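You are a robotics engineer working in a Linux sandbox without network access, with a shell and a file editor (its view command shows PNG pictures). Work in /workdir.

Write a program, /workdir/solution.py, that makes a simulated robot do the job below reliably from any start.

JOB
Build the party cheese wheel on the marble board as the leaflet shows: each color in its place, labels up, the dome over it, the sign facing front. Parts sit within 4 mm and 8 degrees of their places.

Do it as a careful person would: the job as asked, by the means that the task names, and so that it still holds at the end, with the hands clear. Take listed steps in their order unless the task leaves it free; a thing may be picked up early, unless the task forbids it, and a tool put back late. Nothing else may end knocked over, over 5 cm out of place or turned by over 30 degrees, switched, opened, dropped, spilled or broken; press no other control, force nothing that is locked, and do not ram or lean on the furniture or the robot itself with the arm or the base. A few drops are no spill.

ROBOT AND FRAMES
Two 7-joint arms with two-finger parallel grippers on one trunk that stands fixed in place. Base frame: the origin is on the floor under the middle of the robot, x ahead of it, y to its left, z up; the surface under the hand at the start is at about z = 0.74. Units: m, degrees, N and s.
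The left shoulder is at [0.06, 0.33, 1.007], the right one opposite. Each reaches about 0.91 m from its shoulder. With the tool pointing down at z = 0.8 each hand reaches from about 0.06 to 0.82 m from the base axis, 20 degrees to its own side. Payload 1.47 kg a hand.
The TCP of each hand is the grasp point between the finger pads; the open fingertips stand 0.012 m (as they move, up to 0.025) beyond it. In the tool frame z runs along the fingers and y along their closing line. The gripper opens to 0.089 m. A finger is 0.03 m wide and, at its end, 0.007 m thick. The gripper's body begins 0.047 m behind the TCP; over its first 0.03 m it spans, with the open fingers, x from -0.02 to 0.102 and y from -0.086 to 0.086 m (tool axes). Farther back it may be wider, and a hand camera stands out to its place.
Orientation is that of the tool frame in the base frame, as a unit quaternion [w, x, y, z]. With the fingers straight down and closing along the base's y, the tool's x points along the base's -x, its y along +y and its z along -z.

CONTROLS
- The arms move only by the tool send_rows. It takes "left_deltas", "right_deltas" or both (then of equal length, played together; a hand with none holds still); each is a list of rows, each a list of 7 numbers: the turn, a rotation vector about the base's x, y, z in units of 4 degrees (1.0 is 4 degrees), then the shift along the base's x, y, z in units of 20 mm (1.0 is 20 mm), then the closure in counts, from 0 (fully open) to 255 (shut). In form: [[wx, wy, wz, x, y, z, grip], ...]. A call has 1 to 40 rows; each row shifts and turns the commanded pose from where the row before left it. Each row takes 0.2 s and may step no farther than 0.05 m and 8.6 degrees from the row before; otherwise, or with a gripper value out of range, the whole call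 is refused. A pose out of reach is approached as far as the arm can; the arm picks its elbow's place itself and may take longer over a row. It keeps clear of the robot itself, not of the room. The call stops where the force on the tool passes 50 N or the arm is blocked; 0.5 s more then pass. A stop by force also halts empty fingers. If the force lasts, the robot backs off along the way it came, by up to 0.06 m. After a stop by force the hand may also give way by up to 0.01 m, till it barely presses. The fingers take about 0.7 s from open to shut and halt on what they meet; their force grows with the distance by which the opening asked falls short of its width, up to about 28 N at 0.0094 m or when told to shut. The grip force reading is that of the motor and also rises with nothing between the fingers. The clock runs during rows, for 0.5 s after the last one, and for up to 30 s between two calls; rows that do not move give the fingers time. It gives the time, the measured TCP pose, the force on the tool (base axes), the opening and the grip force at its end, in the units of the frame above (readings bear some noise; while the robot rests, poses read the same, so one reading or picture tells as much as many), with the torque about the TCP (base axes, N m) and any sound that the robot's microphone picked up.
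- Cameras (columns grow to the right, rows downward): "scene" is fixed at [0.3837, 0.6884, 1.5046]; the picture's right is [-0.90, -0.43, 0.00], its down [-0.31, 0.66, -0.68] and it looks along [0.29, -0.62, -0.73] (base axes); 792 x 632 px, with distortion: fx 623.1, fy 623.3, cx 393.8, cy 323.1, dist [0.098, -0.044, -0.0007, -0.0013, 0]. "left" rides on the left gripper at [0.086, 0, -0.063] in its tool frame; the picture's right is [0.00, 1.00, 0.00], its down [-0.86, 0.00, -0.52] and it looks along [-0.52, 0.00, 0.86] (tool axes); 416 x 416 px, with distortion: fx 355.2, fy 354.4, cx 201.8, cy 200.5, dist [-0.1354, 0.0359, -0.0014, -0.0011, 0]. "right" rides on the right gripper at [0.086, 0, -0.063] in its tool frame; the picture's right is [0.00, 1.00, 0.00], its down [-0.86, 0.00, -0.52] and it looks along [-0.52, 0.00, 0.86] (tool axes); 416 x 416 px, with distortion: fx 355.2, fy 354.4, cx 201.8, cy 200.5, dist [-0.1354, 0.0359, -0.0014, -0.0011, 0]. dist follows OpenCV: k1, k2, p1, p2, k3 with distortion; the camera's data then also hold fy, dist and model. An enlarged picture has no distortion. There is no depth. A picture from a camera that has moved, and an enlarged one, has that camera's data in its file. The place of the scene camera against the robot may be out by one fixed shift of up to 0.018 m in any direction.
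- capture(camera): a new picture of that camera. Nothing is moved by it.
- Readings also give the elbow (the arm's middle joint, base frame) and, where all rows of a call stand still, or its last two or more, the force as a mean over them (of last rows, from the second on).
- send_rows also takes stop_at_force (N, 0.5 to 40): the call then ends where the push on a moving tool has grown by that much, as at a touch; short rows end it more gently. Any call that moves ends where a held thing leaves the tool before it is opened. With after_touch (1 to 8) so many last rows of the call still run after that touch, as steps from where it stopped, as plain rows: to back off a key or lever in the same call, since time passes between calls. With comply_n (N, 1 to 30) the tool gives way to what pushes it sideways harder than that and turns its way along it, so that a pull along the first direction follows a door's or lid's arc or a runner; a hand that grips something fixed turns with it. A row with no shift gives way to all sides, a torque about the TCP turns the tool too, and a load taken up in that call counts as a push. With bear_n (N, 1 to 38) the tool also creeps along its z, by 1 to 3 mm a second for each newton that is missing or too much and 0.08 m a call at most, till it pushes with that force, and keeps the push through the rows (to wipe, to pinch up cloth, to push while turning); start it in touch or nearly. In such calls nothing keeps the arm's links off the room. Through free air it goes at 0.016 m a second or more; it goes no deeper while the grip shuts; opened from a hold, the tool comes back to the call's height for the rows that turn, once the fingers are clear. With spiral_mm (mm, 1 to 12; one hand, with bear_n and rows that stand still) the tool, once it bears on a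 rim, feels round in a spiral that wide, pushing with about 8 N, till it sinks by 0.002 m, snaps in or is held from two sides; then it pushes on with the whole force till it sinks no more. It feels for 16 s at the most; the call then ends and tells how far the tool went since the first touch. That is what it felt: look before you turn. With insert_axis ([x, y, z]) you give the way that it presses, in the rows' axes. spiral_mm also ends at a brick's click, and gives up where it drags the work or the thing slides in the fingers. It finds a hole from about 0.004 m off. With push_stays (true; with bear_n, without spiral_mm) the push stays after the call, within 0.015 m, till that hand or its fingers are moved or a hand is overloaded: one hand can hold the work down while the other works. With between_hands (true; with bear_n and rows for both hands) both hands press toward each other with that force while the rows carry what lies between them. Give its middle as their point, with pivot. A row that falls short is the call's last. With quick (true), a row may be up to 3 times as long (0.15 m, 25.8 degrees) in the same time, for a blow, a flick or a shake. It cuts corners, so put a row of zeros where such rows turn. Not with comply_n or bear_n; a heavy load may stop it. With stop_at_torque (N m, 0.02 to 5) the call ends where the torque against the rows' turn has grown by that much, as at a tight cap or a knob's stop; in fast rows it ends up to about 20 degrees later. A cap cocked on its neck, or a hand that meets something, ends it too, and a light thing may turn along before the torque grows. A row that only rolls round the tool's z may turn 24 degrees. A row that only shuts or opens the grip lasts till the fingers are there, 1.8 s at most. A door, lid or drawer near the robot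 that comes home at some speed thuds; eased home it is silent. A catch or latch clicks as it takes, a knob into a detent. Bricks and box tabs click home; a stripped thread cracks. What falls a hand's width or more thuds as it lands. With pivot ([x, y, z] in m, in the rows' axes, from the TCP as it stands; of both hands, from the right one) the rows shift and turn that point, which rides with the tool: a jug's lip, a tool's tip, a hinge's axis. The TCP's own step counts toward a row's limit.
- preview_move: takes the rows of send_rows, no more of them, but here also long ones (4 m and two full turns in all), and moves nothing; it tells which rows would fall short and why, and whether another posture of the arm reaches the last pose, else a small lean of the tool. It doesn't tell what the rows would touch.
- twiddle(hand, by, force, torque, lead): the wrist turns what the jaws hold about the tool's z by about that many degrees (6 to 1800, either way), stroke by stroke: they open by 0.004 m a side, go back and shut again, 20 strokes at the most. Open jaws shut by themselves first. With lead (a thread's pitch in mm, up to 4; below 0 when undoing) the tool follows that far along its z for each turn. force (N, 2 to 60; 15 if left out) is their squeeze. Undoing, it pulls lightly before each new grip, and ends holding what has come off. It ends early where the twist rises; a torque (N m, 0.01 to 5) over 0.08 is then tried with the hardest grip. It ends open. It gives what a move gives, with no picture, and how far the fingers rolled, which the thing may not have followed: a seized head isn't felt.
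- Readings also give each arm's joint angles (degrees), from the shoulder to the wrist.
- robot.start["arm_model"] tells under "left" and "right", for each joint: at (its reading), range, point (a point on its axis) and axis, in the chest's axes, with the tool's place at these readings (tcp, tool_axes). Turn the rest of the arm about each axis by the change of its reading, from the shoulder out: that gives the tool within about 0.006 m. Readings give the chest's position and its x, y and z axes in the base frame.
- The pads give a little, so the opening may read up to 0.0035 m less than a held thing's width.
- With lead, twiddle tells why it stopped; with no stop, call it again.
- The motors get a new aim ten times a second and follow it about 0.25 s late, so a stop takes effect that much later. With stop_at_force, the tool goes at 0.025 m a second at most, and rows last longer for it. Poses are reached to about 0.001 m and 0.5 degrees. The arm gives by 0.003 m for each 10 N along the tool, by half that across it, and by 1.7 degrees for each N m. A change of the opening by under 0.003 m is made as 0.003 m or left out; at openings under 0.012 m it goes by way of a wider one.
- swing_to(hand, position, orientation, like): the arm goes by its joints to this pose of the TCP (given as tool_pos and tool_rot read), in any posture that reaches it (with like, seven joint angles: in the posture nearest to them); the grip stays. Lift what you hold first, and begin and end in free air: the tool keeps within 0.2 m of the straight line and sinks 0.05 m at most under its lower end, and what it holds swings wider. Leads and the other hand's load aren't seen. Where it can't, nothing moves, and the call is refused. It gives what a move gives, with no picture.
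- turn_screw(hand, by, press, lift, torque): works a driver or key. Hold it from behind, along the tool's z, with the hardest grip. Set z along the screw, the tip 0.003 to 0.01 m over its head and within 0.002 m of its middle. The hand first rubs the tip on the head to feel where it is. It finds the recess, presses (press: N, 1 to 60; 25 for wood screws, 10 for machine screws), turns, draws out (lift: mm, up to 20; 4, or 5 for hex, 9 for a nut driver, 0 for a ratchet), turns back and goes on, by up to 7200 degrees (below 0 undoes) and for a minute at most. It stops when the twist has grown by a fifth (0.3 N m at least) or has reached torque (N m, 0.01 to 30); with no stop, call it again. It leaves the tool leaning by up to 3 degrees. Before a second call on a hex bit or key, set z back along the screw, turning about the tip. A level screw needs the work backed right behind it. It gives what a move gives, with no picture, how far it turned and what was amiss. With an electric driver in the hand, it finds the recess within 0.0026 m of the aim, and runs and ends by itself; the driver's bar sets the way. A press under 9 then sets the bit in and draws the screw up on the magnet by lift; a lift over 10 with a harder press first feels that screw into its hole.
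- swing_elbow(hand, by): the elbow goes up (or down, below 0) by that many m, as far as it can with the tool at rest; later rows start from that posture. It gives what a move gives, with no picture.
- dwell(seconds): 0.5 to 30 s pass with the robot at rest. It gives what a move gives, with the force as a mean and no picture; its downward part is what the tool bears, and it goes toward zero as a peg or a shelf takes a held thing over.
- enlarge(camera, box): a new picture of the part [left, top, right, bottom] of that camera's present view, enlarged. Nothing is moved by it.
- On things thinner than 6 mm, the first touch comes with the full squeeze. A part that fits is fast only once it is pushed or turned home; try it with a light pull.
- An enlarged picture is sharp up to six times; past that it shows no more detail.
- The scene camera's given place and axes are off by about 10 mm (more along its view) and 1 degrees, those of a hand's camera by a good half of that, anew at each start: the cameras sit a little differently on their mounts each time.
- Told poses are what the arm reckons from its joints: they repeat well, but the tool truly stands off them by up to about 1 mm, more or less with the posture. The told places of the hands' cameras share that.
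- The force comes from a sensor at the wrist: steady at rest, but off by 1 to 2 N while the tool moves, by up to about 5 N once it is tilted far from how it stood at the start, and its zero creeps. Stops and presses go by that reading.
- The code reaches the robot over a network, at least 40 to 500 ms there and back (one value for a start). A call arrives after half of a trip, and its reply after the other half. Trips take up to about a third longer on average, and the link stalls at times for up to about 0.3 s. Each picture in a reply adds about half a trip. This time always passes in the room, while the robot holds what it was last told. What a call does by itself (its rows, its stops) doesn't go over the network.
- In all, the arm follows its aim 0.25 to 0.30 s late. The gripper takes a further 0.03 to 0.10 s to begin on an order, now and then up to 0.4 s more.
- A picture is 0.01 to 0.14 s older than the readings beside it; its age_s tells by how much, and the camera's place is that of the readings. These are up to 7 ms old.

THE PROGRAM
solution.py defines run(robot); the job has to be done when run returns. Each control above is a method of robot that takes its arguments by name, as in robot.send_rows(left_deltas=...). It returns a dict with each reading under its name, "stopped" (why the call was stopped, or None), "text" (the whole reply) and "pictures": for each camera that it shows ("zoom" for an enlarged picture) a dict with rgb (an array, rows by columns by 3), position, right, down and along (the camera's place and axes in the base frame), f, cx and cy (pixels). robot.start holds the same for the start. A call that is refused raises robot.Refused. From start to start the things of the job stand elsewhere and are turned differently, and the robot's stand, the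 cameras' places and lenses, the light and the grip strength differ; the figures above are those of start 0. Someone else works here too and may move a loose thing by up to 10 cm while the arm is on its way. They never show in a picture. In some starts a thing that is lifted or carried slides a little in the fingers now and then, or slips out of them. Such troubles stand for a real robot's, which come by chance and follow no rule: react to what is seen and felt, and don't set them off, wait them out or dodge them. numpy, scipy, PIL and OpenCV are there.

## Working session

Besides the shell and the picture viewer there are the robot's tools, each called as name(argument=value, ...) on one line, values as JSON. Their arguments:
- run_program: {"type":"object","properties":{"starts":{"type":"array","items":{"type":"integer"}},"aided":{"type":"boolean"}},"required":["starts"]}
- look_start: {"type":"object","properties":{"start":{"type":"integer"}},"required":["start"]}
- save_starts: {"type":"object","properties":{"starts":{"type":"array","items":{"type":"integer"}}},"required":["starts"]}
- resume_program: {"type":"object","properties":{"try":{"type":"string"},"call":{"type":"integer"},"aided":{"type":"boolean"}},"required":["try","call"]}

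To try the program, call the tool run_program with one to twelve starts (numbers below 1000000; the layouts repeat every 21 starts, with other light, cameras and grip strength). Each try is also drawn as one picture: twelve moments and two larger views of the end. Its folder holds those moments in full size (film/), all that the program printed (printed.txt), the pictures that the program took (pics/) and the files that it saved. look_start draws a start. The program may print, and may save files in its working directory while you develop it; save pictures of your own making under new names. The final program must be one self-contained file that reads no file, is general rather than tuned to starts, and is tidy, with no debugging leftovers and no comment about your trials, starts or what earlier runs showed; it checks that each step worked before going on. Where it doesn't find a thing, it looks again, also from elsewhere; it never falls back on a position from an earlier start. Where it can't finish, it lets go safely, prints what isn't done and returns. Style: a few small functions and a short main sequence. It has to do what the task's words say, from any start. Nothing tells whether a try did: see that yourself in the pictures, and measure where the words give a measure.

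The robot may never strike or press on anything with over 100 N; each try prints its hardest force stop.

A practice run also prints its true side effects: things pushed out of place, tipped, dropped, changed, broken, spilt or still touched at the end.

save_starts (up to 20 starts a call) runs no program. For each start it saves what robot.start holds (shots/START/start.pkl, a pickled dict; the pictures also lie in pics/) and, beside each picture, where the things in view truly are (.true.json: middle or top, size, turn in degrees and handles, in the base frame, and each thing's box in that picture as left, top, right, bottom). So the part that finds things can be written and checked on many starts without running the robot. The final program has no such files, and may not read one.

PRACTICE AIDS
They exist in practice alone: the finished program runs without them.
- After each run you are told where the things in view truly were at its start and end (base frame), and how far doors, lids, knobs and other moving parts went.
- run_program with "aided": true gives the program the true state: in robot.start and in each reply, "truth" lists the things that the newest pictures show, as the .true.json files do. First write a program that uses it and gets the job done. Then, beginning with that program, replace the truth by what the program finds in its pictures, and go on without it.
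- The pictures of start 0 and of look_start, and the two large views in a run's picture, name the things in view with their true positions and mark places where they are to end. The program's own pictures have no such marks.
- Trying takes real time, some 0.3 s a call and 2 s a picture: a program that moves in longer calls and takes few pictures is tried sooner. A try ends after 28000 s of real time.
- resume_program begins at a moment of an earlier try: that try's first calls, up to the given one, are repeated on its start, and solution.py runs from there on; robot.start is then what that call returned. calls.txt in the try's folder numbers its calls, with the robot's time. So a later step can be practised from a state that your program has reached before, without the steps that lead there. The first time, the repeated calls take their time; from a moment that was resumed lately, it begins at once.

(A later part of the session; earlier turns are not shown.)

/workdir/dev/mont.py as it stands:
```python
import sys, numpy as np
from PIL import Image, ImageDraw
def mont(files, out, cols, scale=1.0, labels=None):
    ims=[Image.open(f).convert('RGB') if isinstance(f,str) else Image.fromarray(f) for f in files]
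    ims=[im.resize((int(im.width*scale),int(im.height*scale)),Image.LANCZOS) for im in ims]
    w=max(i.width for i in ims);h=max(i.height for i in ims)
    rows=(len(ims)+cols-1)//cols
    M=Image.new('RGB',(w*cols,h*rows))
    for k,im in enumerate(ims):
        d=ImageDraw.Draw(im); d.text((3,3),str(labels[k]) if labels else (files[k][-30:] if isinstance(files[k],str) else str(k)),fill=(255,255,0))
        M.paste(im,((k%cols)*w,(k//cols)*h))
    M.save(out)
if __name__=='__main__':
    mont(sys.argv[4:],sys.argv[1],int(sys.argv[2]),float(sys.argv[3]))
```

View /workdir/dev/m1.png

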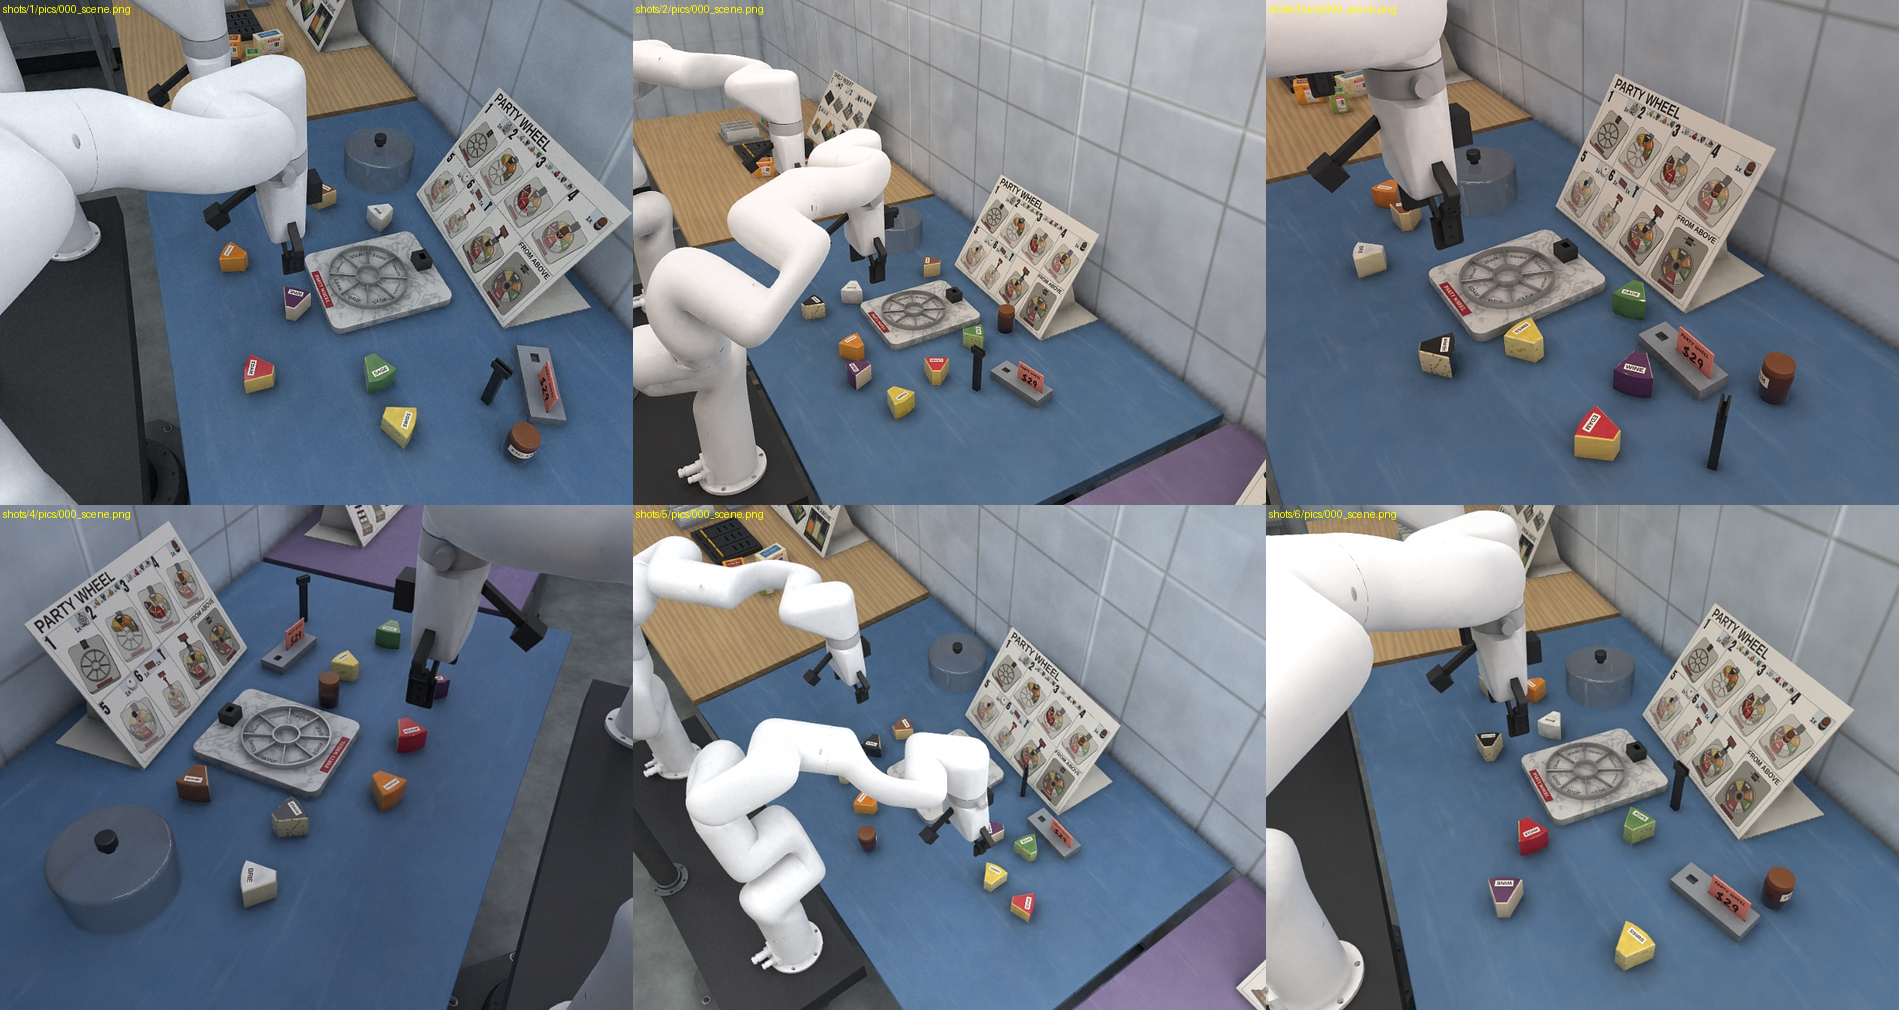

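```bash
cd /workdir; cat > solution.py <<'E'
import numpy as np
def run(robot):
    for box in ([370,80,750,400],[380,80,600,260],[520,140,740,320],[350,180,570,360],[470,230,690,410],[190,270,440,440],[440,390,680,520],[500,470,650,600],[210,160,340,280],[370,490,470,590]):
        r=robot.enlarge(camera='scene',box=box)
        p=r['pictures']['zoom']; print({k:(v if k!='rgb' else v.shape) for k,v in p.items()}, r.get('time_s'))
    r=robot.enlarge(camera='right',box=[200,150,416,366])
    p=r['pictures']['zoom']; print({k:(v if k!='rgb' else v.shape) for k,v in p.items()})
    print(r['text'])
    r=robot.capture(camera='right'); print(r['text'], r.keys())
    r=robot.send_rows(right_deltas=[[0,0,0,0,0,1,0]]); print(r['text'], r.keys(), r['pictures'].keys())
    print([a for a in dir(robot) if not a.startswith('_')])
E
```

```text
(no output)
```

run_program(starts=[3])

```text
start 3: the program ran to its end; ended at 7 s after 13 calls; force stops 0; side effects: none; picture: runs/003_start3/film.png
truly, at the start (base frame, m): edam cheese piece middle [0.539, -0.366, 0.762], turned -154.0 degrees; brie cheese piece middle [0.418, 0.195, 0.762], turned -113.0 degrees; sage cheese piece middle [0.747, -0.166, 0.762], turned -56.0 degrees; cheddar cheese piece middle [0.529, 0.411, 0.762], turned -50.0 degrees; pepper cheese piece middle [0.423, -0.11, 0.762], turned 61.0 degrees; swiss cheese piece middle [0.548, -0.159, 0.762], turned -166.0 degrees; wine cheese piece middle [0.647, -0.304, 0.762], turned -52.0 degrees; smoked cheese piece middle [0.525, 0.304, 0.762], turned 160.0 degrees; fig jam jar middle [0.801, -0.427, 0.772], turned -147.0 degrees; cheese dome middle [0.7, 0.337, 0.794], turned -91.0 degrees; sign post middle [0.646, -0.467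, 0.798], turned 35.0 degrees; wheel price sign middle [0.731, -0.334, 0.779], turned -90.0 degrees; marble board middle [0.618, 0.005, 0.763], turned -90.0 degrees; sign block middle [0.73, -0.31, 0.751], turned -90.0 degrees
truly, at the end (base frame, m): edam cheese piece middle [0.539, -0.366, 0.762], turned -154.0 degrees; brie cheese piece middle [0.418, 0.195, 0.762], turned -113.0 degrees; sage cheese piece middle [0.747, -0.166, 0.762], turned -56.0 degrees; cheddar cheese piece middle [0.529, 0.411, 0.762], turned -50.0 degrees; pepper cheese piece middle [0.423, -0.11, 0.762], turned 61.0 degrees; swiss cheese piece middle [0.548, -0.159, 0.762], turned -166.0 degrees; wine cheese piece middle [0.647, -0.304, 0.762], turned -52.0 degrees; smoked cheese piece middle [0.525, 0.304, 0.762], turned 160.0 degrees; fig jam jar middle [0.801, -0.427, 0.772], turned -147.0 degrees; cheese dome middle [0.7, 0.337, 0.794], turned -91.0 degrees; sign post middle [0.646, -0.467, 0.798], turned 35.0 degrees; wheel price sign middle [0.731, -0.334, 0.779], turned -90.0 degrees; marble board middle [0.618, 0.005, 0.763], turned -90.0 degrees
7, -0.5723]), 'f': 2483.3, 'cx': -153.8, 'cy': -121.7, 'age_s': 0.027, 'rgb': (632, 792, 3)} None
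{'position': array([ 0.2402, -0.7718,  1.4227]), 'right': array([ 0.8374, -0.5466,  0.    ]), 'down': array([-0.3129, -0.4793, -0.82  ]), 'along': array([ 0.4482,  0.6867, -0.5723]), 'f': 3660.6, 'cx': -486.9, 'cy': -715.2, 'age_s': 0.026, 'rgb': (632, 792, 3)} None
{'position': array([ 0.2402, -0.7718,  1.4227]), 'right': array([ 0.8374, -0.5466,  0.    ]), 'down': array([-0.3129, -0.4793, -0.82  ]), 'along': array([ 0.4482,  0.6867, -0.5723]), 'f': 3933.1, 'cx': 1021.0, 'cy': 859.0, 'age_s': 0.049, 'rgb': (632, 792, 3)} None
{'position': array([ 0.2402, -0.7718,  1.4227]), 'right': array([ 0.8374, -0.5466,  0.    ]), 'down': array([-0.3129, -0.4793, -0.82  ]), 'along': array([ 0.4482,  0.6867, -0.5723]), 'f': 4796.2, 'cx': 227.4, 'cy': -1072.7, 'age_s': 0.054, 'rgb': (632, 792, 3)} None
{'position': array([ 0.3372, -0.1876,  1.1103]), 'right': array([7.e-04, 1.e+00, 3.e-04]), 'down': array([ 8.562e-01, -7.000e-04,  5.167e-01]), 'along': array([ 5.167e-01, -1.000e-04, -8.562e-01]), 'f': 629.8, 'cx': 3.0, 'cy': 95.1, 'age_s': 0.033, 'rgb': (416, 416, 3)}
1.77 times; it has an f, cx and cy of its own
taken dict_keys(['stopped', 'text', 'taken', 'pictures'])
time_s: 7.0
left_tool_pos: [0.4092, 0.2158, 1.0912]
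left_tool_rot: [0.0, 0.0, 1.0, 0.0]
left_contact_force: [-0.2, 0.0, 0.0]
left_torque: [0.0, -0.02, 0.01]
left_width: 0.0888
left_grip_force: 0.1
left_joint angles: [53.1, -24.7, -27.2, 117.5, -11.1, 84.9, -151.0]
left_elbow: [0.0309, 0.4079, 1.2931]
right_tool_pos: [0.4229, -0.1879, 1.0667]
right_tool_rot: [0.0, 0.0, 1.0, -0.001]
right_contact_force: [-0.2, 0.2, -0.2]
right_torque: [-0.04, -0.02, 0.0]
right_width: 0.0888
right_grip_force: 0.0
right_joint angles: [82.5, -28.9, -47.8, 117.3, -21.2, 83.5, -139.0]
right_elbow: [0.0839, -0.445, 1.28]
right joints allow a turn about the tool's z of: [330.0, -80.0]
chest position: [0.0001, 0.0, 1.0071]
chest axes: [[1.0, 0.0, 0.0], [0.0, 1.0, 0.0], [0.0, 0.0, 1.0]] dict_keys(['stopped', 'text', 'time_s', 'left_tool_pos', 'left_tool_rot', 'left_contact_force', 'left_torque', 'left_width', 'left_grip_force', 'left_joint angles', 'left_elbow', 'right_tool_pos', 'right_tool_rot', 'right_contact_force', 'right_torque', 'right_width', 'right_grip_force', 'right_joint angles', 'right_elbow', "right joints allow a turn about the tool's z of", 'chest position', 'chest axes', 'pictures']) dict_keys([])
['Refused', 'start']
```

```bash
cd /workdir; ls runs/003_start3 runs/003_start3/*/; cat runs/003_start3/calls.txt; python3 dev/mont.py dev/m1.png 2 1.0 runs/003_start3/pics/00{2,3,4,5}_zoom.png;  python3 dev/mont.py dev/m2.png 3 0.8 runs/003_start3/pics/0{06,07,08,09,10,11}_zoom.png
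```

```text
runs/003_start3:
calls.txt
film
film.png
pics
printed.txt
solution.py

runs/003_start3/film/:
00_0s.png
01_0s.png
02_0s.png
03_5s.png
04_5s.png
05_5s.png
06_5s.png
07_5s.png
08_5s.png
09_7s.png
10_7s.png
11_7s.png

runs/003_start3/pics/:
000_left.json
000_left.png
000_right.json
000_right.png
000_scene.json
000_scene.png
001_zoom.json
001_zoom.png
002_zoom.json
002_zoom.png
003_zoom.json
003_zoom.png
004_zoom.json
004_zoom.png
005_zoom.json
005_zoom.png
006_zoom.json
006_zoom.png
007_zoom.json
007_zoom.png
008_zoom.json
008_zoom.png
009_zoom.json
009_zoom.png
010_zoom.json
010_zoom.png
011_zoom.json
011_zoom.png
013_right.json
013_right.png
1 0.2 s enlarge
2 0.7 s enlarge
3 1.1 s enlarge
4 1.6 s enlarge
5 2.1 s enlarge
6 2.5 s enlarge
7 3.1 s enlarge
8 3.8 s enlarge
9 4.2 s enlarge
10 4.8 s enlarge
11 5.3 s enlarge
12 5.8 s capture
13 7.0 s send_rows
```

View /workdir/dev/m1.png

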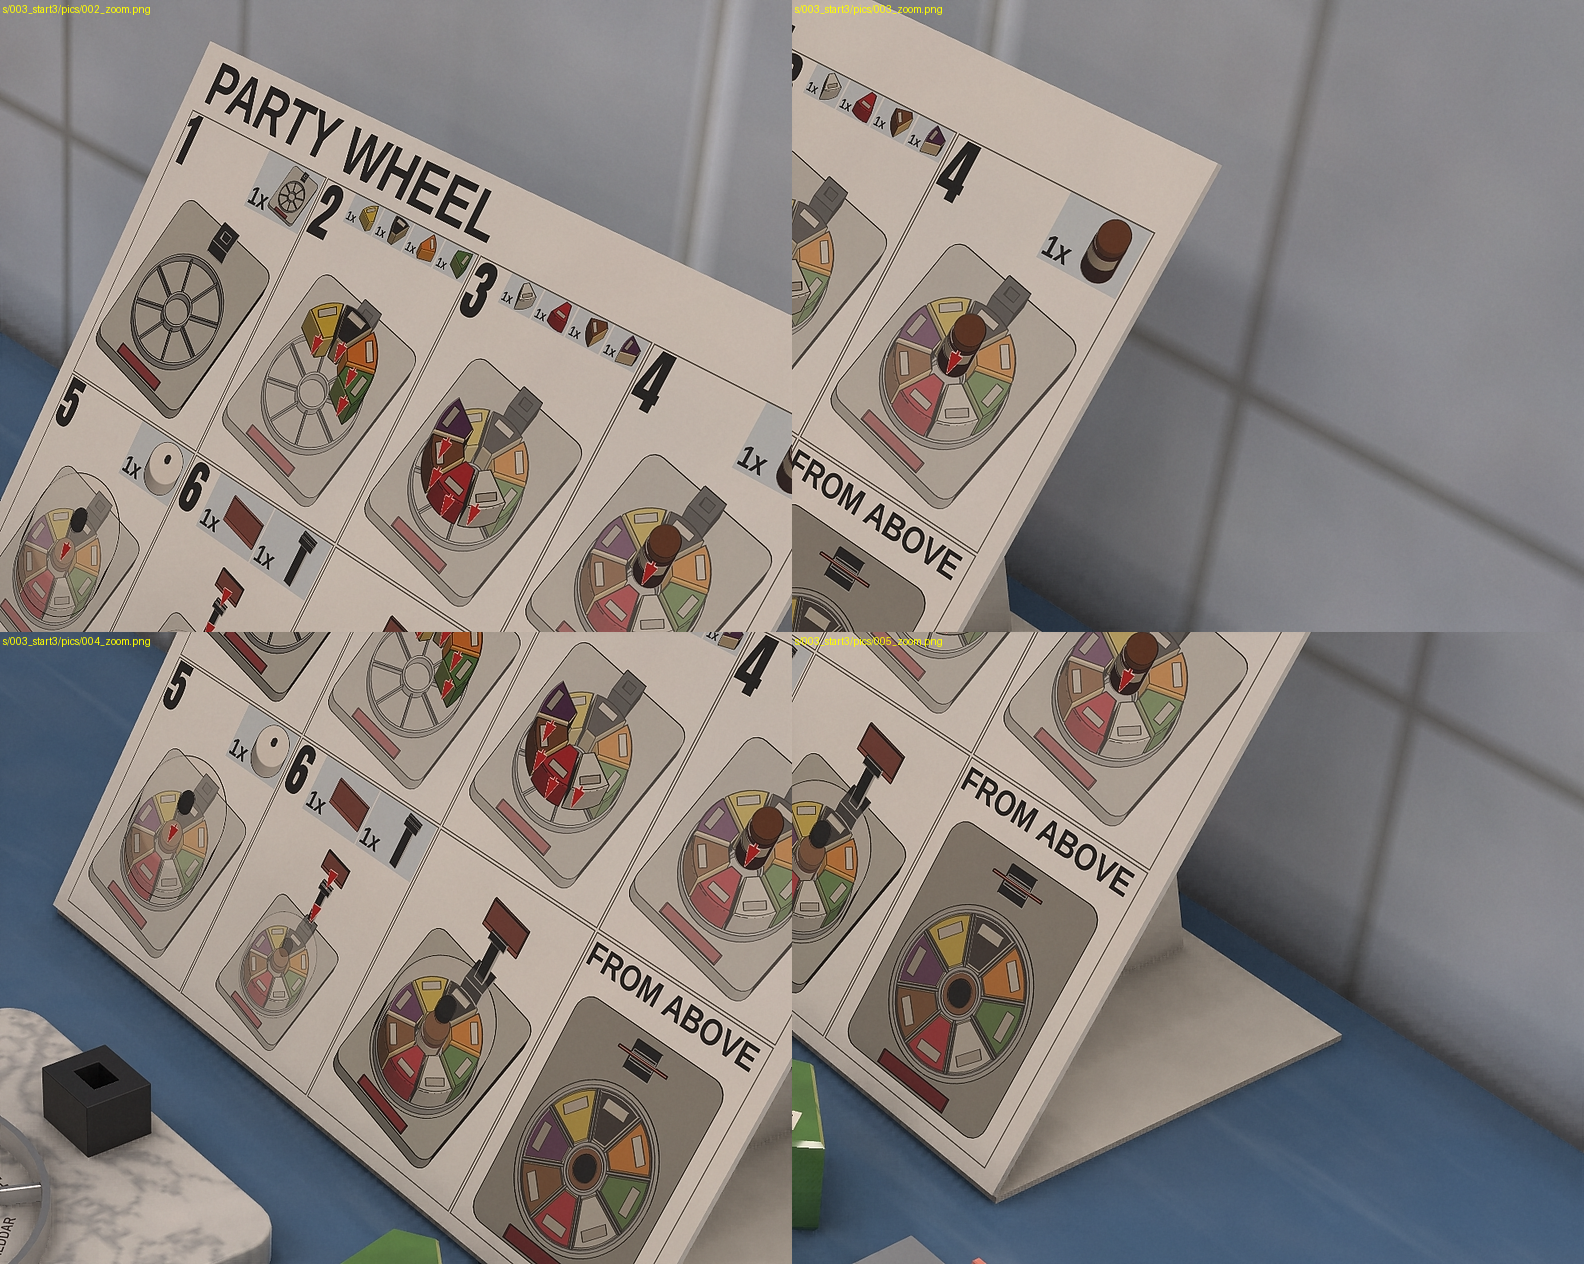

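View /workdir/dev/m2.png

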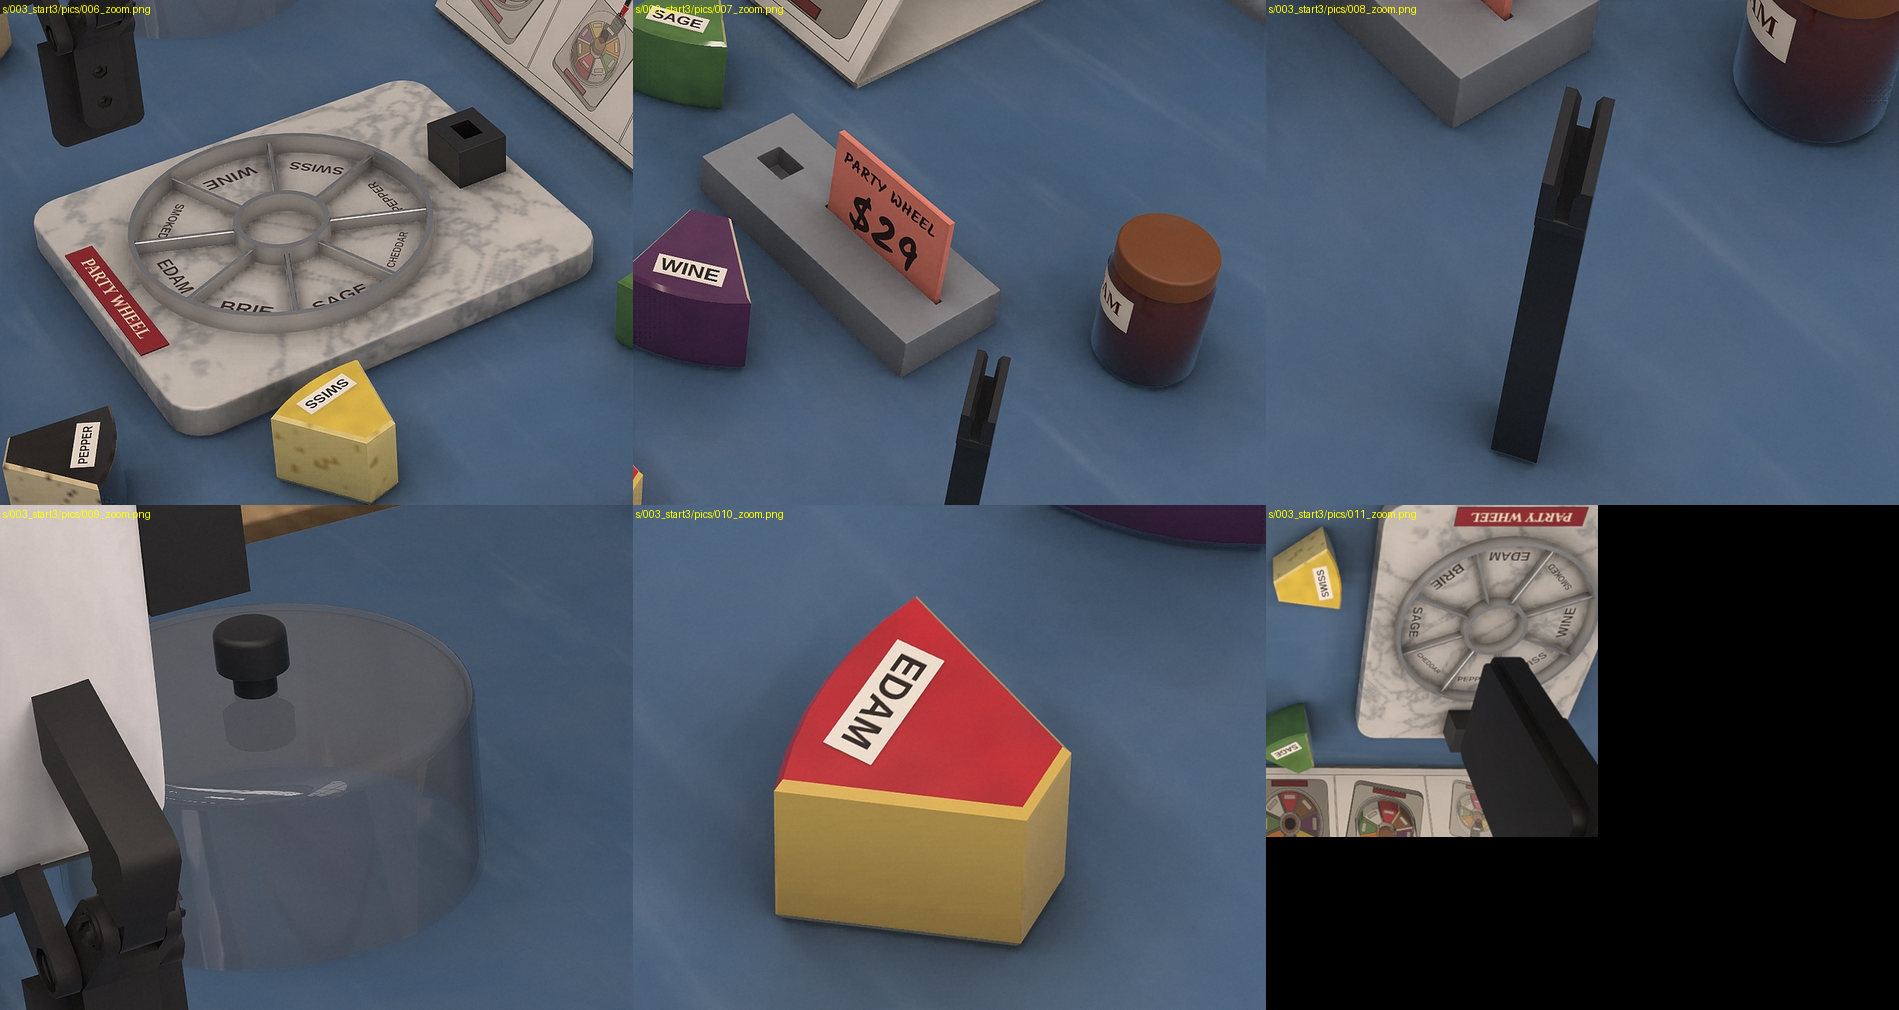

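```bash
cd /workdir; cat > dev/ortho0.py <<'E'
import pickle, json, numpy as np, cv2, sys
sys.path.insert(0,'dev')
from mont import mont
def proj(p,X):
    d=X-p['position']; x=d@p['right']/(d@p['along']); y=d@p['down']/(d@p['along'])
    if 'dist' in p:
        k1,k2,p1,p2,k3=p['dist']; r2=x*x+y*y; g=1+k1*r2+k2*r2*r2
        x,y=x*g+2*p1*x*y+p2*(r2+2*x*x), y*g+p1*(r2+2*y*y)+2*p2*x*y
    return np.stack([p['f']*x+p['cx'],p.get('fy',p['f'])*y+p['cy']],-1)
ims=[]
for s in range(21):
    d=pickle.load(open(f'shots/{s}/start.pkl','rb'))
    T={}
    for c in ('scene','left','right'):
        for t in json.load(open(f'shots/{s}/pics/000_{c}.true.json'))['things']: T[t['name']]=t
    c=np.array(T.get('marble board',{'centre':[0.668,-0.045,0]})['centre'])
    u,v=np.meshgrid(np.linspace(0.5,-0.5,330),np.linspace(0.4,-0.4,264))
    X=np.stack([c[0]+v,c[1]+u,0*u+0.758],-1)
    m=proj(d['pictures']['scene'],X).astype(np.float32)
    ims.append(cv2.remap(d['pictures']['scene']['rgb'],m[...,0],m[...,1],cv2.INTER_LINEAR))
mont(ims,'dev/m1.png',6)
E
python3 dev/ortho0.py
```

```text
(no output)
```

View /workdir/dev/m1.png

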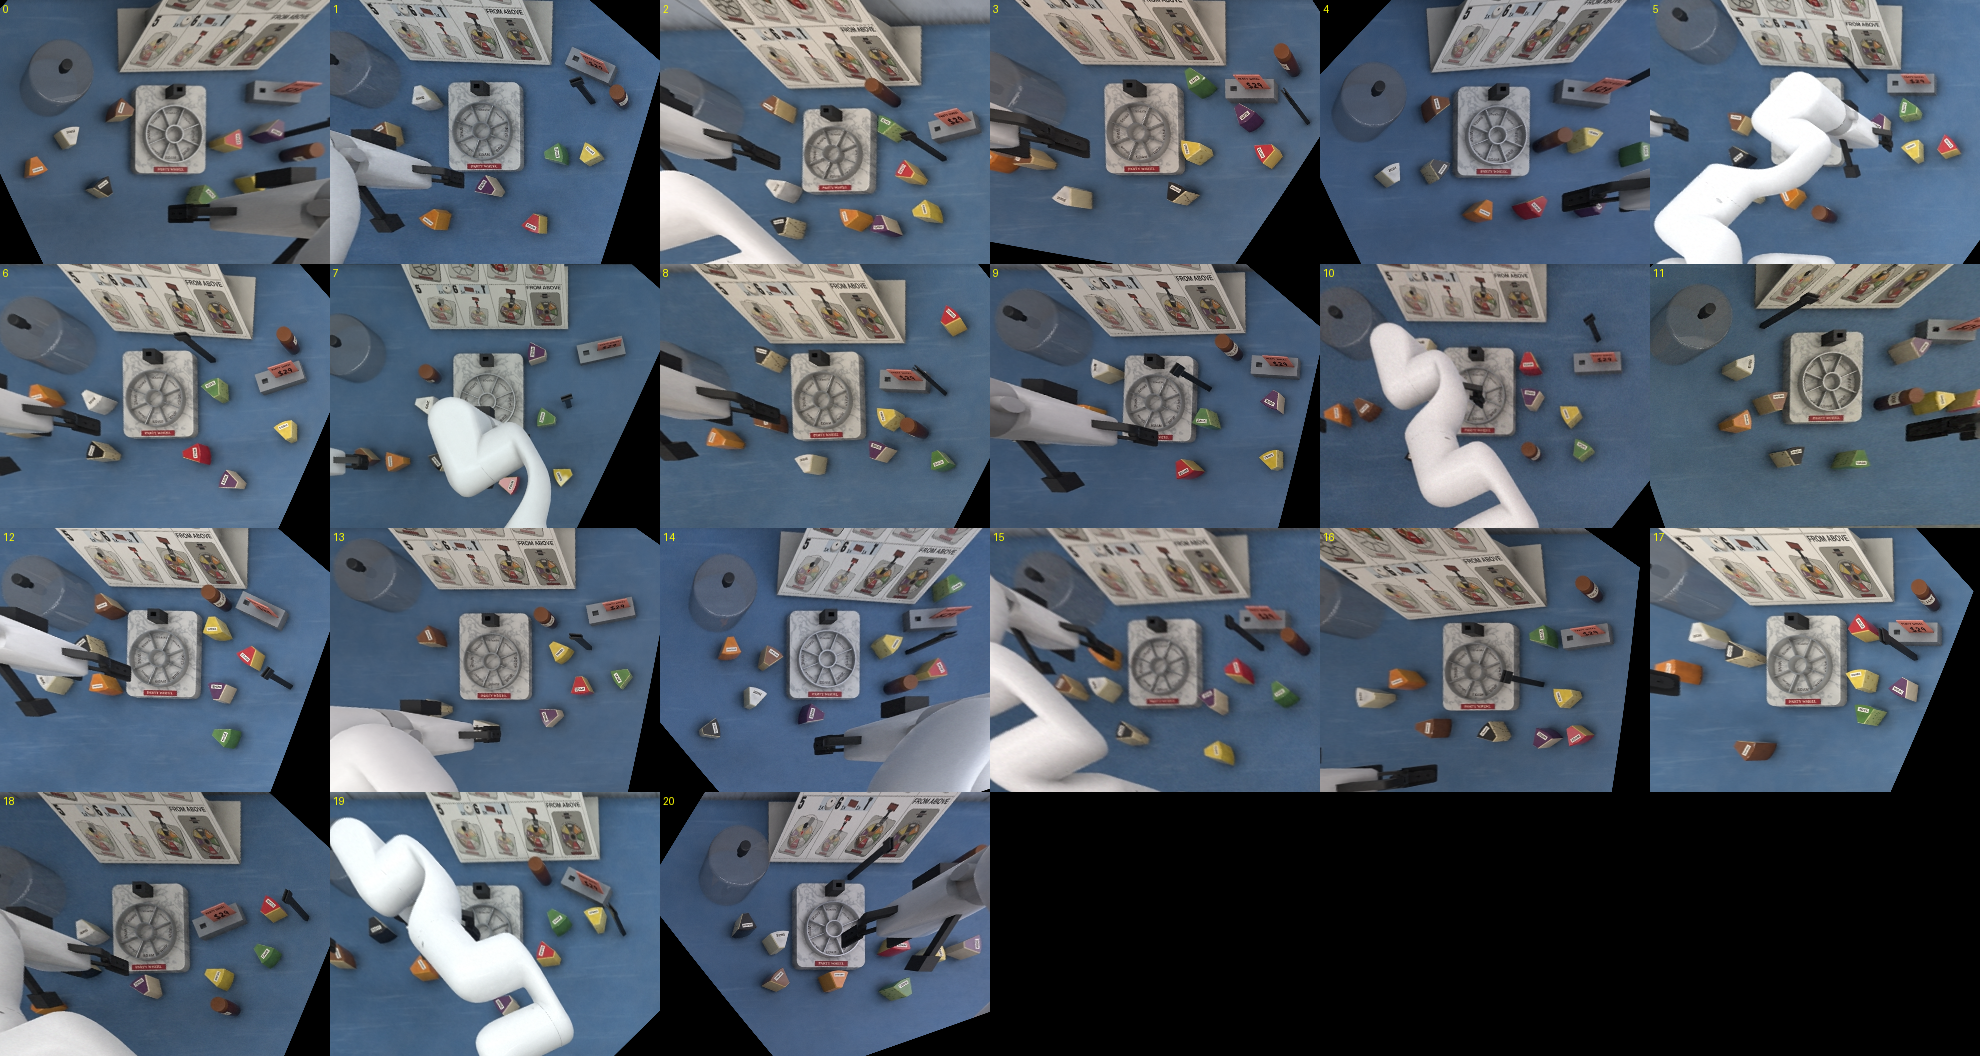

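```bash
cd /workdir; cat > dev/base.py <<'E'
import numpy as np, cv2, pickle, time
from scipy.spatial.transform import Rotation as Rot
def q2R(q): return Rot.from_quat([q[1],q[2],q[3],q[0]]).as_matrix()
def R2q(R):
    x,y,z,w=Rot.from_matrix(R).as_quat(); return [float(w),float(x),float(y),float(z)]
def rv(v): return Rot.from_rotvec(v).as_matrix()
def Rz(d): return rv([0,0,np.radians(d)])
def Ry(d): return rv([0,np.radians(d),0])
def Rx(d): return rv([np.radians(d),0,0])
DOWN=np.diag([-1.,1,-1])
CAM=np.array([[0,1,0],[-0.8552,0,-0.5183],[-0.5183,0,0.8552]]).T
CAMP=np.array([0.086,0,-0.063])
class B:
    def __init__(s,robot):
        s.r=robot; s.st=robot.start; s.grip={'left':0,'right':0}; s.log=[]
    def pose(s,h): return np.array(s.st[h+'_tool_pos']),q2R(s.st[h+'_tool_rot'])
    def rows(s,h,p,R,step=0.04,turn=7.,w=None):
        p0,R0=s.pose(h)
        if w is None: w=Rot.from_matrix(R@R0.T).as_rotvec()
        d=np.array(p)-p0
        n=int(max(1,np.ceil(np.linalg.norm(d)/step),np.ceil(np.degrees(np.linalg.norm(w))/turn)))
        return [list(np.degrees(w)/4/n)+list(d/0.02/n)+[s.grip[h]]]*n
    def send(s,h,rows,**k):
        for i in range(0,len(rows),40):
            s.st=s.r.send_rows(**{h+'_deltas':[[float(x) for x in r] for r in rows[i:i+40]]},**k)
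            if s.st['stopped']: print('STOP',s.st['stopped']); break
        return s.st
    def move(s,h,p,R,step=0.04,turn=7.,fix=True,w=None,**k):
        s.send(h,s.rows(h,p,R,step,turn,w),**k)
        p1,R1=s.pose(h)
        e=(p1-p)*1000; a=np.degrees(Rot.from_matrix(R1@R.T).as_rotvec())
        print(h,'at',np.round(p,3),'err',e.round(1),a.round(2),s.st[h+'_joint angles'],s.st['time_s'])
    def shot(s,h,box=None,tag=''):
        r=s.r.enlarge(camera=h,box=[int(b) for b in box]) if box is not None else s.r.capture(camera=h)
        p=r['pictures']['zoom' if box is not None else h]
        s.log.append(dict(hand=h,tag=tag,pic=p,box=box,pose=s.pose(h) if h!='scene' else None,truth=r.get('truth'),q=s.st.get(h+'_joint angles')))
        return p
    def save(s,n='log.pkl'): pickle.dump(s.log,open(n,'wb'))
def camlook(target,dist,yaw,lean):
    """tool pose whose camera looks at target; tool yaw about z, lean outward about tool y"""
    R=Rz(yaw)@DOWN@Ry(lean)
    c=np.array(target)-dist*(R@CAM[:,2])
    return c-R@CAMP,R
E
cat > dev/e1.py <<'E'
def run(robot):
    b=B(robot)
    c=np.array([0.618,0.005,0.76])
    b.move('left',[0.35,0.45,1.08],DOWN)
    h='right'
    print(robot.preview_move(right_deltas=[[0,0,0,25,0,0,0],[0,0,0,0,0,-3,0]]))
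    for yaw,lean,dist in [(0,0,.33),(45,0,.33),(90,0,.33),(135,15,.33),(180,31.2,.33),(180,31.2,.25),(225,15,.33),(270,0,.33)]:
        p,R=camlook(c,dist,yaw,lean)
        b.move(h,p,R)
        b.shot(h); b.shot(h,[0,0,416,416]); b.shot(h,[104,104,312,312])
        if yaw==180 and dist<.3:
            for i in range(3):
                for j in range(3): b.shot(h,[138*i,138*j,138*i+139,138*j+139],'tile')
    print(b.st['text'])
    b.save()
E
cat dev/base.py dev/e1.py > solution.py
```

```text
(no output)
```

run_program(starts=[3])

```text
start 3: the program ran to its end; ended at 35 s after 43 calls; force stops 0; side effects: none; picture: runs/004_start3/film.png
truly, at the start (base frame, m): edam cheese piece middle [0.539, -0.366, 0.762], turned -154.0 degrees; brie cheese piece middle [0.418, 0.195, 0.762], turned -113.0 degrees; sage cheese piece middle [0.747, -0.166, 0.762], turned -56.0 degrees; cheddar cheese piece middle [0.529, 0.411, 0.762], turned -50.0 degrees; pepper cheese piece middle [0.423, -0.11, 0.762], turned 61.0 degrees; swiss cheese piece middle [0.548, -0.159, 0.762], turned -166.0 degrees; wine cheese piece middle [0.647, -0.304, 0.762], turned -52.0 degrees; smoked cheese piece middle [0.525, 0.304, 0.762], turned 160.0 degrees; fig jam jar middle [0.801, -0.427, 0.772], turned -147.0 degrees; cheese dome middle [0.7, 0.337, 0.794], turned -91.0 degrees; sign post middle [0.646, -0.467, 0.798], turned 35.0 degrees; wheel price sign middle [0.731, -0.334, 0.779], turned -90.0 degrees; marble board middle [0.618, 0.005, 0.763], turned -90.0 degrees; sign block middle [0.73, -0.31, 0.751], turned -90.0 degrees
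truly, at the end (base frame, m): edam cheese piece middle [0.539, -0.366, 0.762], turned -154.0 degrees; brie cheese piece middle [0.418, 0.195, 0.762], turned -113.0 degrees; sage cheese piece middle [0.747, -0.166, 0.762], turned -56.0 degrees; cheddar cheese piece middle [0.529, 0.411, 0.762], turned -50.0 degrees; pepper cheese piece middle [0.423, -0.11, 0.762], turned 61.0 degrees; swiss cheese piece middle [0.548, -0.159, 0.762], turned -166.0 degrees; wine cheese piece middle [0.647, -0.304, 0.762], turned -52.0 degrees; smoked cheese piece middle [0.525, 0.304, 0.762], turned 160.0 degrees; fig jam jar middle [0.801, -0.427, 0.772], turned -147.0 degrees; cheese dome middle [0.7, 0.337, 0.794], turned -91.0 degrees; sign post middle [0.646, -0.467, 0.798], turned 35.0 degrees; wheel price sign middle [0.731, -0.334, 0.779], turned -90.0 degrees; marble board middle [0.618, 0.005, 0.763], turned -90.0 degrees; party wheel leaflet middle [0.91, -0.017, 0.873], turned -91.0 degrees
left at [0.35 0.45 1.08] err [ 0.4 -0.7  0. ] [0. 0. 0.] [48.6, -53.1, -42.4, 124.9, -33.0, 98.1, -165.2] 3.0
{'stopped': None, 'text': 'right hand would fall short: row 1, 2 (row 1: the arm is stretched; short by 0.221 m and 0.0 degrees; no clear posture reaches the last pose from here)', 'right hand would fall short': 'row 1, 2 (row 1: the arm is stretched; short by 0.221 m and 0.0 degrees; no clear posture reaches the last pose from here)', 'pictures': {}}
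right at [0.533 0.005 0.979] err [ 1.3 -0.6 -0.4] [-0.23  0.   -0.11] [76.5, 31.6, -55.0, 86.1, 26.0, 76.1, -160.7] 5.5
right at [ 0.558 -0.055  0.979] err [-2.   2.3  1.7] [ 0.15 -0.06  0.18] [-21.4, 35.6, 68.3, 89.2, -33.4, 78.0, -175.0] 9.3
right at [ 0.618 -0.08   0.979] err [-40.   15.9   0.5] [  0.41   0.25 -29.59] [-19.2, 81.3, 114.4, 80.8, -84.2, 115.0, -175.5] 12.3
right at [ 0.636 -0.013  0.994] err [-57.8 -51.  -15.1] [ 16.11   2.5  -74.16] [-19.1, 81.1, 114.2, 80.7, -84.1, 114.9, -175.6] 14.9
right at [0.577 0.005 0.992] err [  0.7 -68.8 -13.4] [  32.41   19.31 -116.06] [-16.2, 86.9, 121.0, 80.8, -91.6, 121.0, -175.4] 17.4
right at [0.577 0.005 0.912] err [  1.  -69.2  66.6] [  32.3    19.28 -116.2 ] [-16.2, 86.8, 121.0, 80.7, -91.5, 121.0, -175.3] 20.0
right at [0.636 0.023 0.994] err [-57.8 -87.2 -15.6] [  12.8    17.66 -163.32] [-16.2, 86.8, 121.0, 80.7, -91.5, 121.0, -175.3] 26.9
right at [0.618 0.09  0.979] err [ -5.  -15.5  -0.7] [ 0.16  0.16 13.65] [26.5, 73.1, 110.4, 19.5, -103.3, 112.7, -57.2] 33.7
time_s: 33.7
left_tool_pos: [0.3504, 0.4492, 1.0799]
left_tool_rot: [0.0, 0.0, 1.0, 0.0]
left_contact_force: [0.0, 0.4, 0.1]
left_torque: [-0.06, 0.01, 0.0]
left_width: 0.0888
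left_grip_force: 0.0
left_joint angles: [48.6, -53.1, -42.3, 125.0, -32.9, 98.1, -165.2]
left_elbow: [-0.053, 0.512, 1.2139]
right_tool_pos: [0.613, 0.0745, 0.9785]
right_tool_rot: [-0.002, 0.618, 0.786, 0.0]
right_contact_force: [-0.1, 0.0, 0.4]
right_torque: [-0.01, 0.0, 0.01]
right_width: 0.0888
right_grip_force: 0.0
right_joint angles: [26.5, 73.1, 110.4, 19.5, -103.3, 112.7, -57.2]
right_elbow: [0.2841, -0.163, 1.11]
right hand out of reach, approached as far as the arm can: row 21 (row 21: the arm is stretched; short by 0.009 m and 7.0 degrees)
right joints allow a turn about the tool's z of: [230.0, -120.0]
chest position: [0.0001, 0.0, 1.0071]
chest axes: [[1.0, 0.0, 0.0], [0.0, 1.0, 0.0], [0.0, 0.0, 1.0]]
```

```bash
cd /workdir; cat > dev/e1.py <<'E'
def run(robot):
    b=B(robot)
    c=np.array([0.618,0.005,0.76])
    b.move('left',[0.35,0.45,1.08],DOWN)
    h='right'
    for yaw,lean,dist in [(0,0,.33),(-45,0,.33),(-90,0,.33),(-135,15,.33),(-180,31.2,.33),(-180,31.2,.25),(-225,15,.33),(-270,0,.33)]:
        p,R=camlook(c,dist,yaw,lean)
        b.move(h,p,R)
        b.shot(h); b.shot(h,[0,0,416,416]); b.shot(h,[104,104,312,312])
        if yaw==-180 and dist<.3:
            for i in range(3):
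                for j in range(3): b.shot(h,[138*i,138*j,138*i+139,138*j+139],'tile')
    b.save()
E
cat dev/base.py dev/e1.py > solution.py
```

```text
(no output)
```

run_program(starts=[3])

```text
start 3: the program ran to its end; ended at 38 s after 42 calls; force stops 0; side effects: none; picture: runs/005_start3/film.png
truly, at the start (base frame, m): edam cheese piece middle [0.539, -0.366, 0.762], turned -154.0 degrees; brie cheese piece middle [0.418, 0.195, 0.762], turned -113.0 degrees; sage cheese piece middle [0.747, -0.166, 0.762], turned -56.0 degrees; cheddar cheese piece middle [0.529, 0.411, 0.762], turned -50.0 degrees; pepper cheese piece middle [0.423, -0.11, 0.762], turned 61.0 degrees; swiss cheese piece middle [0.548, -0.159, 0.762], turned -166.0 degrees; wine cheese piece middle [0.647, -0.304, 0.762], turned -52.0 degrees; smoked cheese piece middle [0.525, 0.304, 0.762], turned 160.0 degrees; fig jam jar middle [0.801, -0.427, 0.772], turned -147.0 degrees; cheese dome middle [0.7, 0.337, 0.794], turned -91.0 degrees; sign post middle [0.646, -0.467, 0.798], turned 35.0 degrees; wheel price sign middle [0.731, -0.334, 0.779], turned -90.0 degrees; marble board middle [0.618, 0.005, 0.763], turned -90.0 degrees; sign block middle [0.73, -0.31, 0.751], turned -90.0 degrees
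truly, at the end (base frame, m): edam cheese piece middle [0.539, -0.366, 0.762], turned -154.0 degrees; brie cheese piece middle [0.418, 0.195, 0.762], turned -113.0 degrees; sage cheese piece middle [0.747, -0.166, 0.762], turned -56.0 degrees; cheddar cheese piece middle [0.529, 0.411, 0.762], turned -50.0 degrees; pepper cheese piece middle [0.423, -0.11, 0.762], turned 61.0 degrees; swiss cheese piece middle [0.548, -0.159, 0.762], turned -166.0 degrees; wine cheese piece middle [0.647, -0.304, 0.762], turned -52.0 degrees; smoked cheese piece middle [0.525, 0.304, 0.762], turned 160.0 degrees; fig jam jar middle [0.801, -0.427, 0.772], turned -147.0 degrees; cheese dome middle [0.7, 0.337, 0.794], turned -91.0 degrees; sign post middle [0.646, -0.467, 0.798], turned 35.0 degrees; wheel price sign middle [0.731, -0.334, 0.779], turned -90.0 degrees; marble board middle [0.618, 0.005, 0.763], turned -90.0 degrees; party wheel leaflet middle [0.91, -0.017, 0.873], turned -91.0 degrees; sign block middle [0.73, -0.31, 0.751], turned -90.0 degrees
left at [0.35 0.45 1.08] err [ 0.4 -0.7  0. ] [0. 0. 0.] [48.6, -53.1, -42.4, 124.9, -33.0, 98.1, -165.2] 3.0
right at [0.533 0.005 0.979] err [ 0.  -0.2  0.7] [-0.11  0.   -0.11] [76.7, 31.2, -54.9, 86.4, 25.8, 75.9, -160.6] 5.9
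right at [0.558 0.065 0.979] err [ 0.6 -1.1 -0.5] [ 0.15  0.06 -0.03] [70.2, 45.9, -56.6, 65.8, 37.2, 85.6, -114.5] 9.6
right at [0.618 0.09  0.979] err [-10.3  -5.1  -0.1] [-0.08 -0.24  6.97] [45.6, 64.3, -50.0, 21.0, 44.6, 101.1, -67.6] 13.4
right at [0.636 0.023 0.994] err [-0.1  0.1  0.1] [ 0.11 -0.27  0.09] [69.4, 44.5, -62.6, 74.8, 48.1, 70.4, -37.5] 17.3
right at [0.577 0.005 0.992] err [-0.6  1.6 -1.1] [-0.22  0.24 -0.06] [105.9, 51.4, -87.3, 105.7, 49.0, 47.5, 7.0] 21.8
right at [0.577 0.005 0.912] err [ 0.3 -0.8 -0.8] [-0.11  0.1  -0.03] [103.2, 54.4, -78.2, 110.6, 56.3, 37.9, 3.9] 24.5
right at [ 0.636 -0.013  0.994] err [ 0.2 -0.   1.6] [-0.07 -0.14  0.05] [69.9, 58.9, -78.0, 61.4, 44.9, 86.5, 55.1] 32.9
right at [ 0.618 -0.08   0.979] err [-0.4  0.3 -0.1] [ 0.   -0.16 -0.  ] [68.6, 56.0, -82.0, 73.5, 55.2, 92.7, 86.7] 36.6
```

```bash
cd /workdir; ls runs/005_start3; cat > dev/v1.py <<'E'
import pickle,sys
sys.path.insert(0,'dev')
from mont import mont
L=pickle.load(open('runs/005_start3/log.pkl','rb'))
ims=[l['pic']['rgb'] for l in L if l['box']==[0,0,416,416]]
mont(ims,'dev/m1.png',4)
T=[l['pic']['rgb'] for l in L if l['tag']=='tile']
mont([T[3*i+j] for j in range(3) for i in range(3)],'dev/m2.png',3)
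for l in L[:3]+L[18:20]: print(l['box'],{k:v for k,v in l['pic'].items() if k!='rgb'},l['pose'][0])
E
python3 dev/v1.py
```

```text
calls.txt
film
film.png
log.pkl
pics
printed.txt
solution.py
None {'position': array([0.4468, 0.0046, 1.0433]), 'right': array([1.3e-03, 1.0e+00, 6.0e-04]), 'down': array([ 0.8556, -0.0015,  0.5178]), 'along': array([ 5.178e-01, -3.000e-04, -8.556e-01]), 'f': 355.2, 'cx': 201.8, 'cy': 200.5, 'fy': 354.4, 'dist': array([-0.1354,  0.0359, -0.0014, -0.0011,  0.    ]), 'model': 'radial', 'age_s': 0.025} [0.533  0.0048 0.9799]
[0, 0, 416, 416] {'position': array([0.4468, 0.0047, 1.0433]), 'right': array([1.3e-03, 1.0e+00, 5.0e-04]), 'down': array([ 0.8556, -0.0014,  0.5177]), 'along': array([ 5.178e-01, -3.000e-04, -8.556e-01]), 'f': 321.9, 'cx': 200.5, 'cy': 198.9, 'age_s': 0.028} [0.533  0.0048 0.9799]
[104, 104, 312, 312] {'position': array([0.4468, 0.0047, 1.0432]), 'right': array([1.3e-03, 1.0e+00, 4.0e-04]), 'down': array([ 0.8556, -0.0014,  0.5177]), 'along': array([ 5.177e-01, -4.000e-04, -8.556e-01]), 'f': 690.8, 'cx': 194.9, 'cy': 192.1, 'age_s': 0.04} [0.533  0.0048 0.9799]
[0, 0, 139, 139] {'position': array([0.6184, 0.0042, 1.0102]), 'right': array([-1.2e-03, -1.0e+00,  4.0e-04]), 'down': array([-1.    ,  0.0012,  0.0022]), 'along': array([-2.2e-03, -4.0e-04, -1.0e+00]), 'f': 949.1, 'cx': 584.6, 'cy': 581.7, 'age_s': 0.02} [0.5775 0.0042 0.9108]
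[0, 138, 139, 277] {'position': array([0.6184, 0.0042, 1.0101]), 'right': array([-1.2e-03, -1.0e+00,  4.0e-04]), 'down': array([-1.    ,  0.0012,  0.0023]), 'along': array([-2.3e-03, -4.0e-04, -1.0e+00]), 'f': 992.4, 'cx': 592.1, 'cy': 186.3, 'age_s': 0.023} [0.5775 0.0042 0.9108]
```

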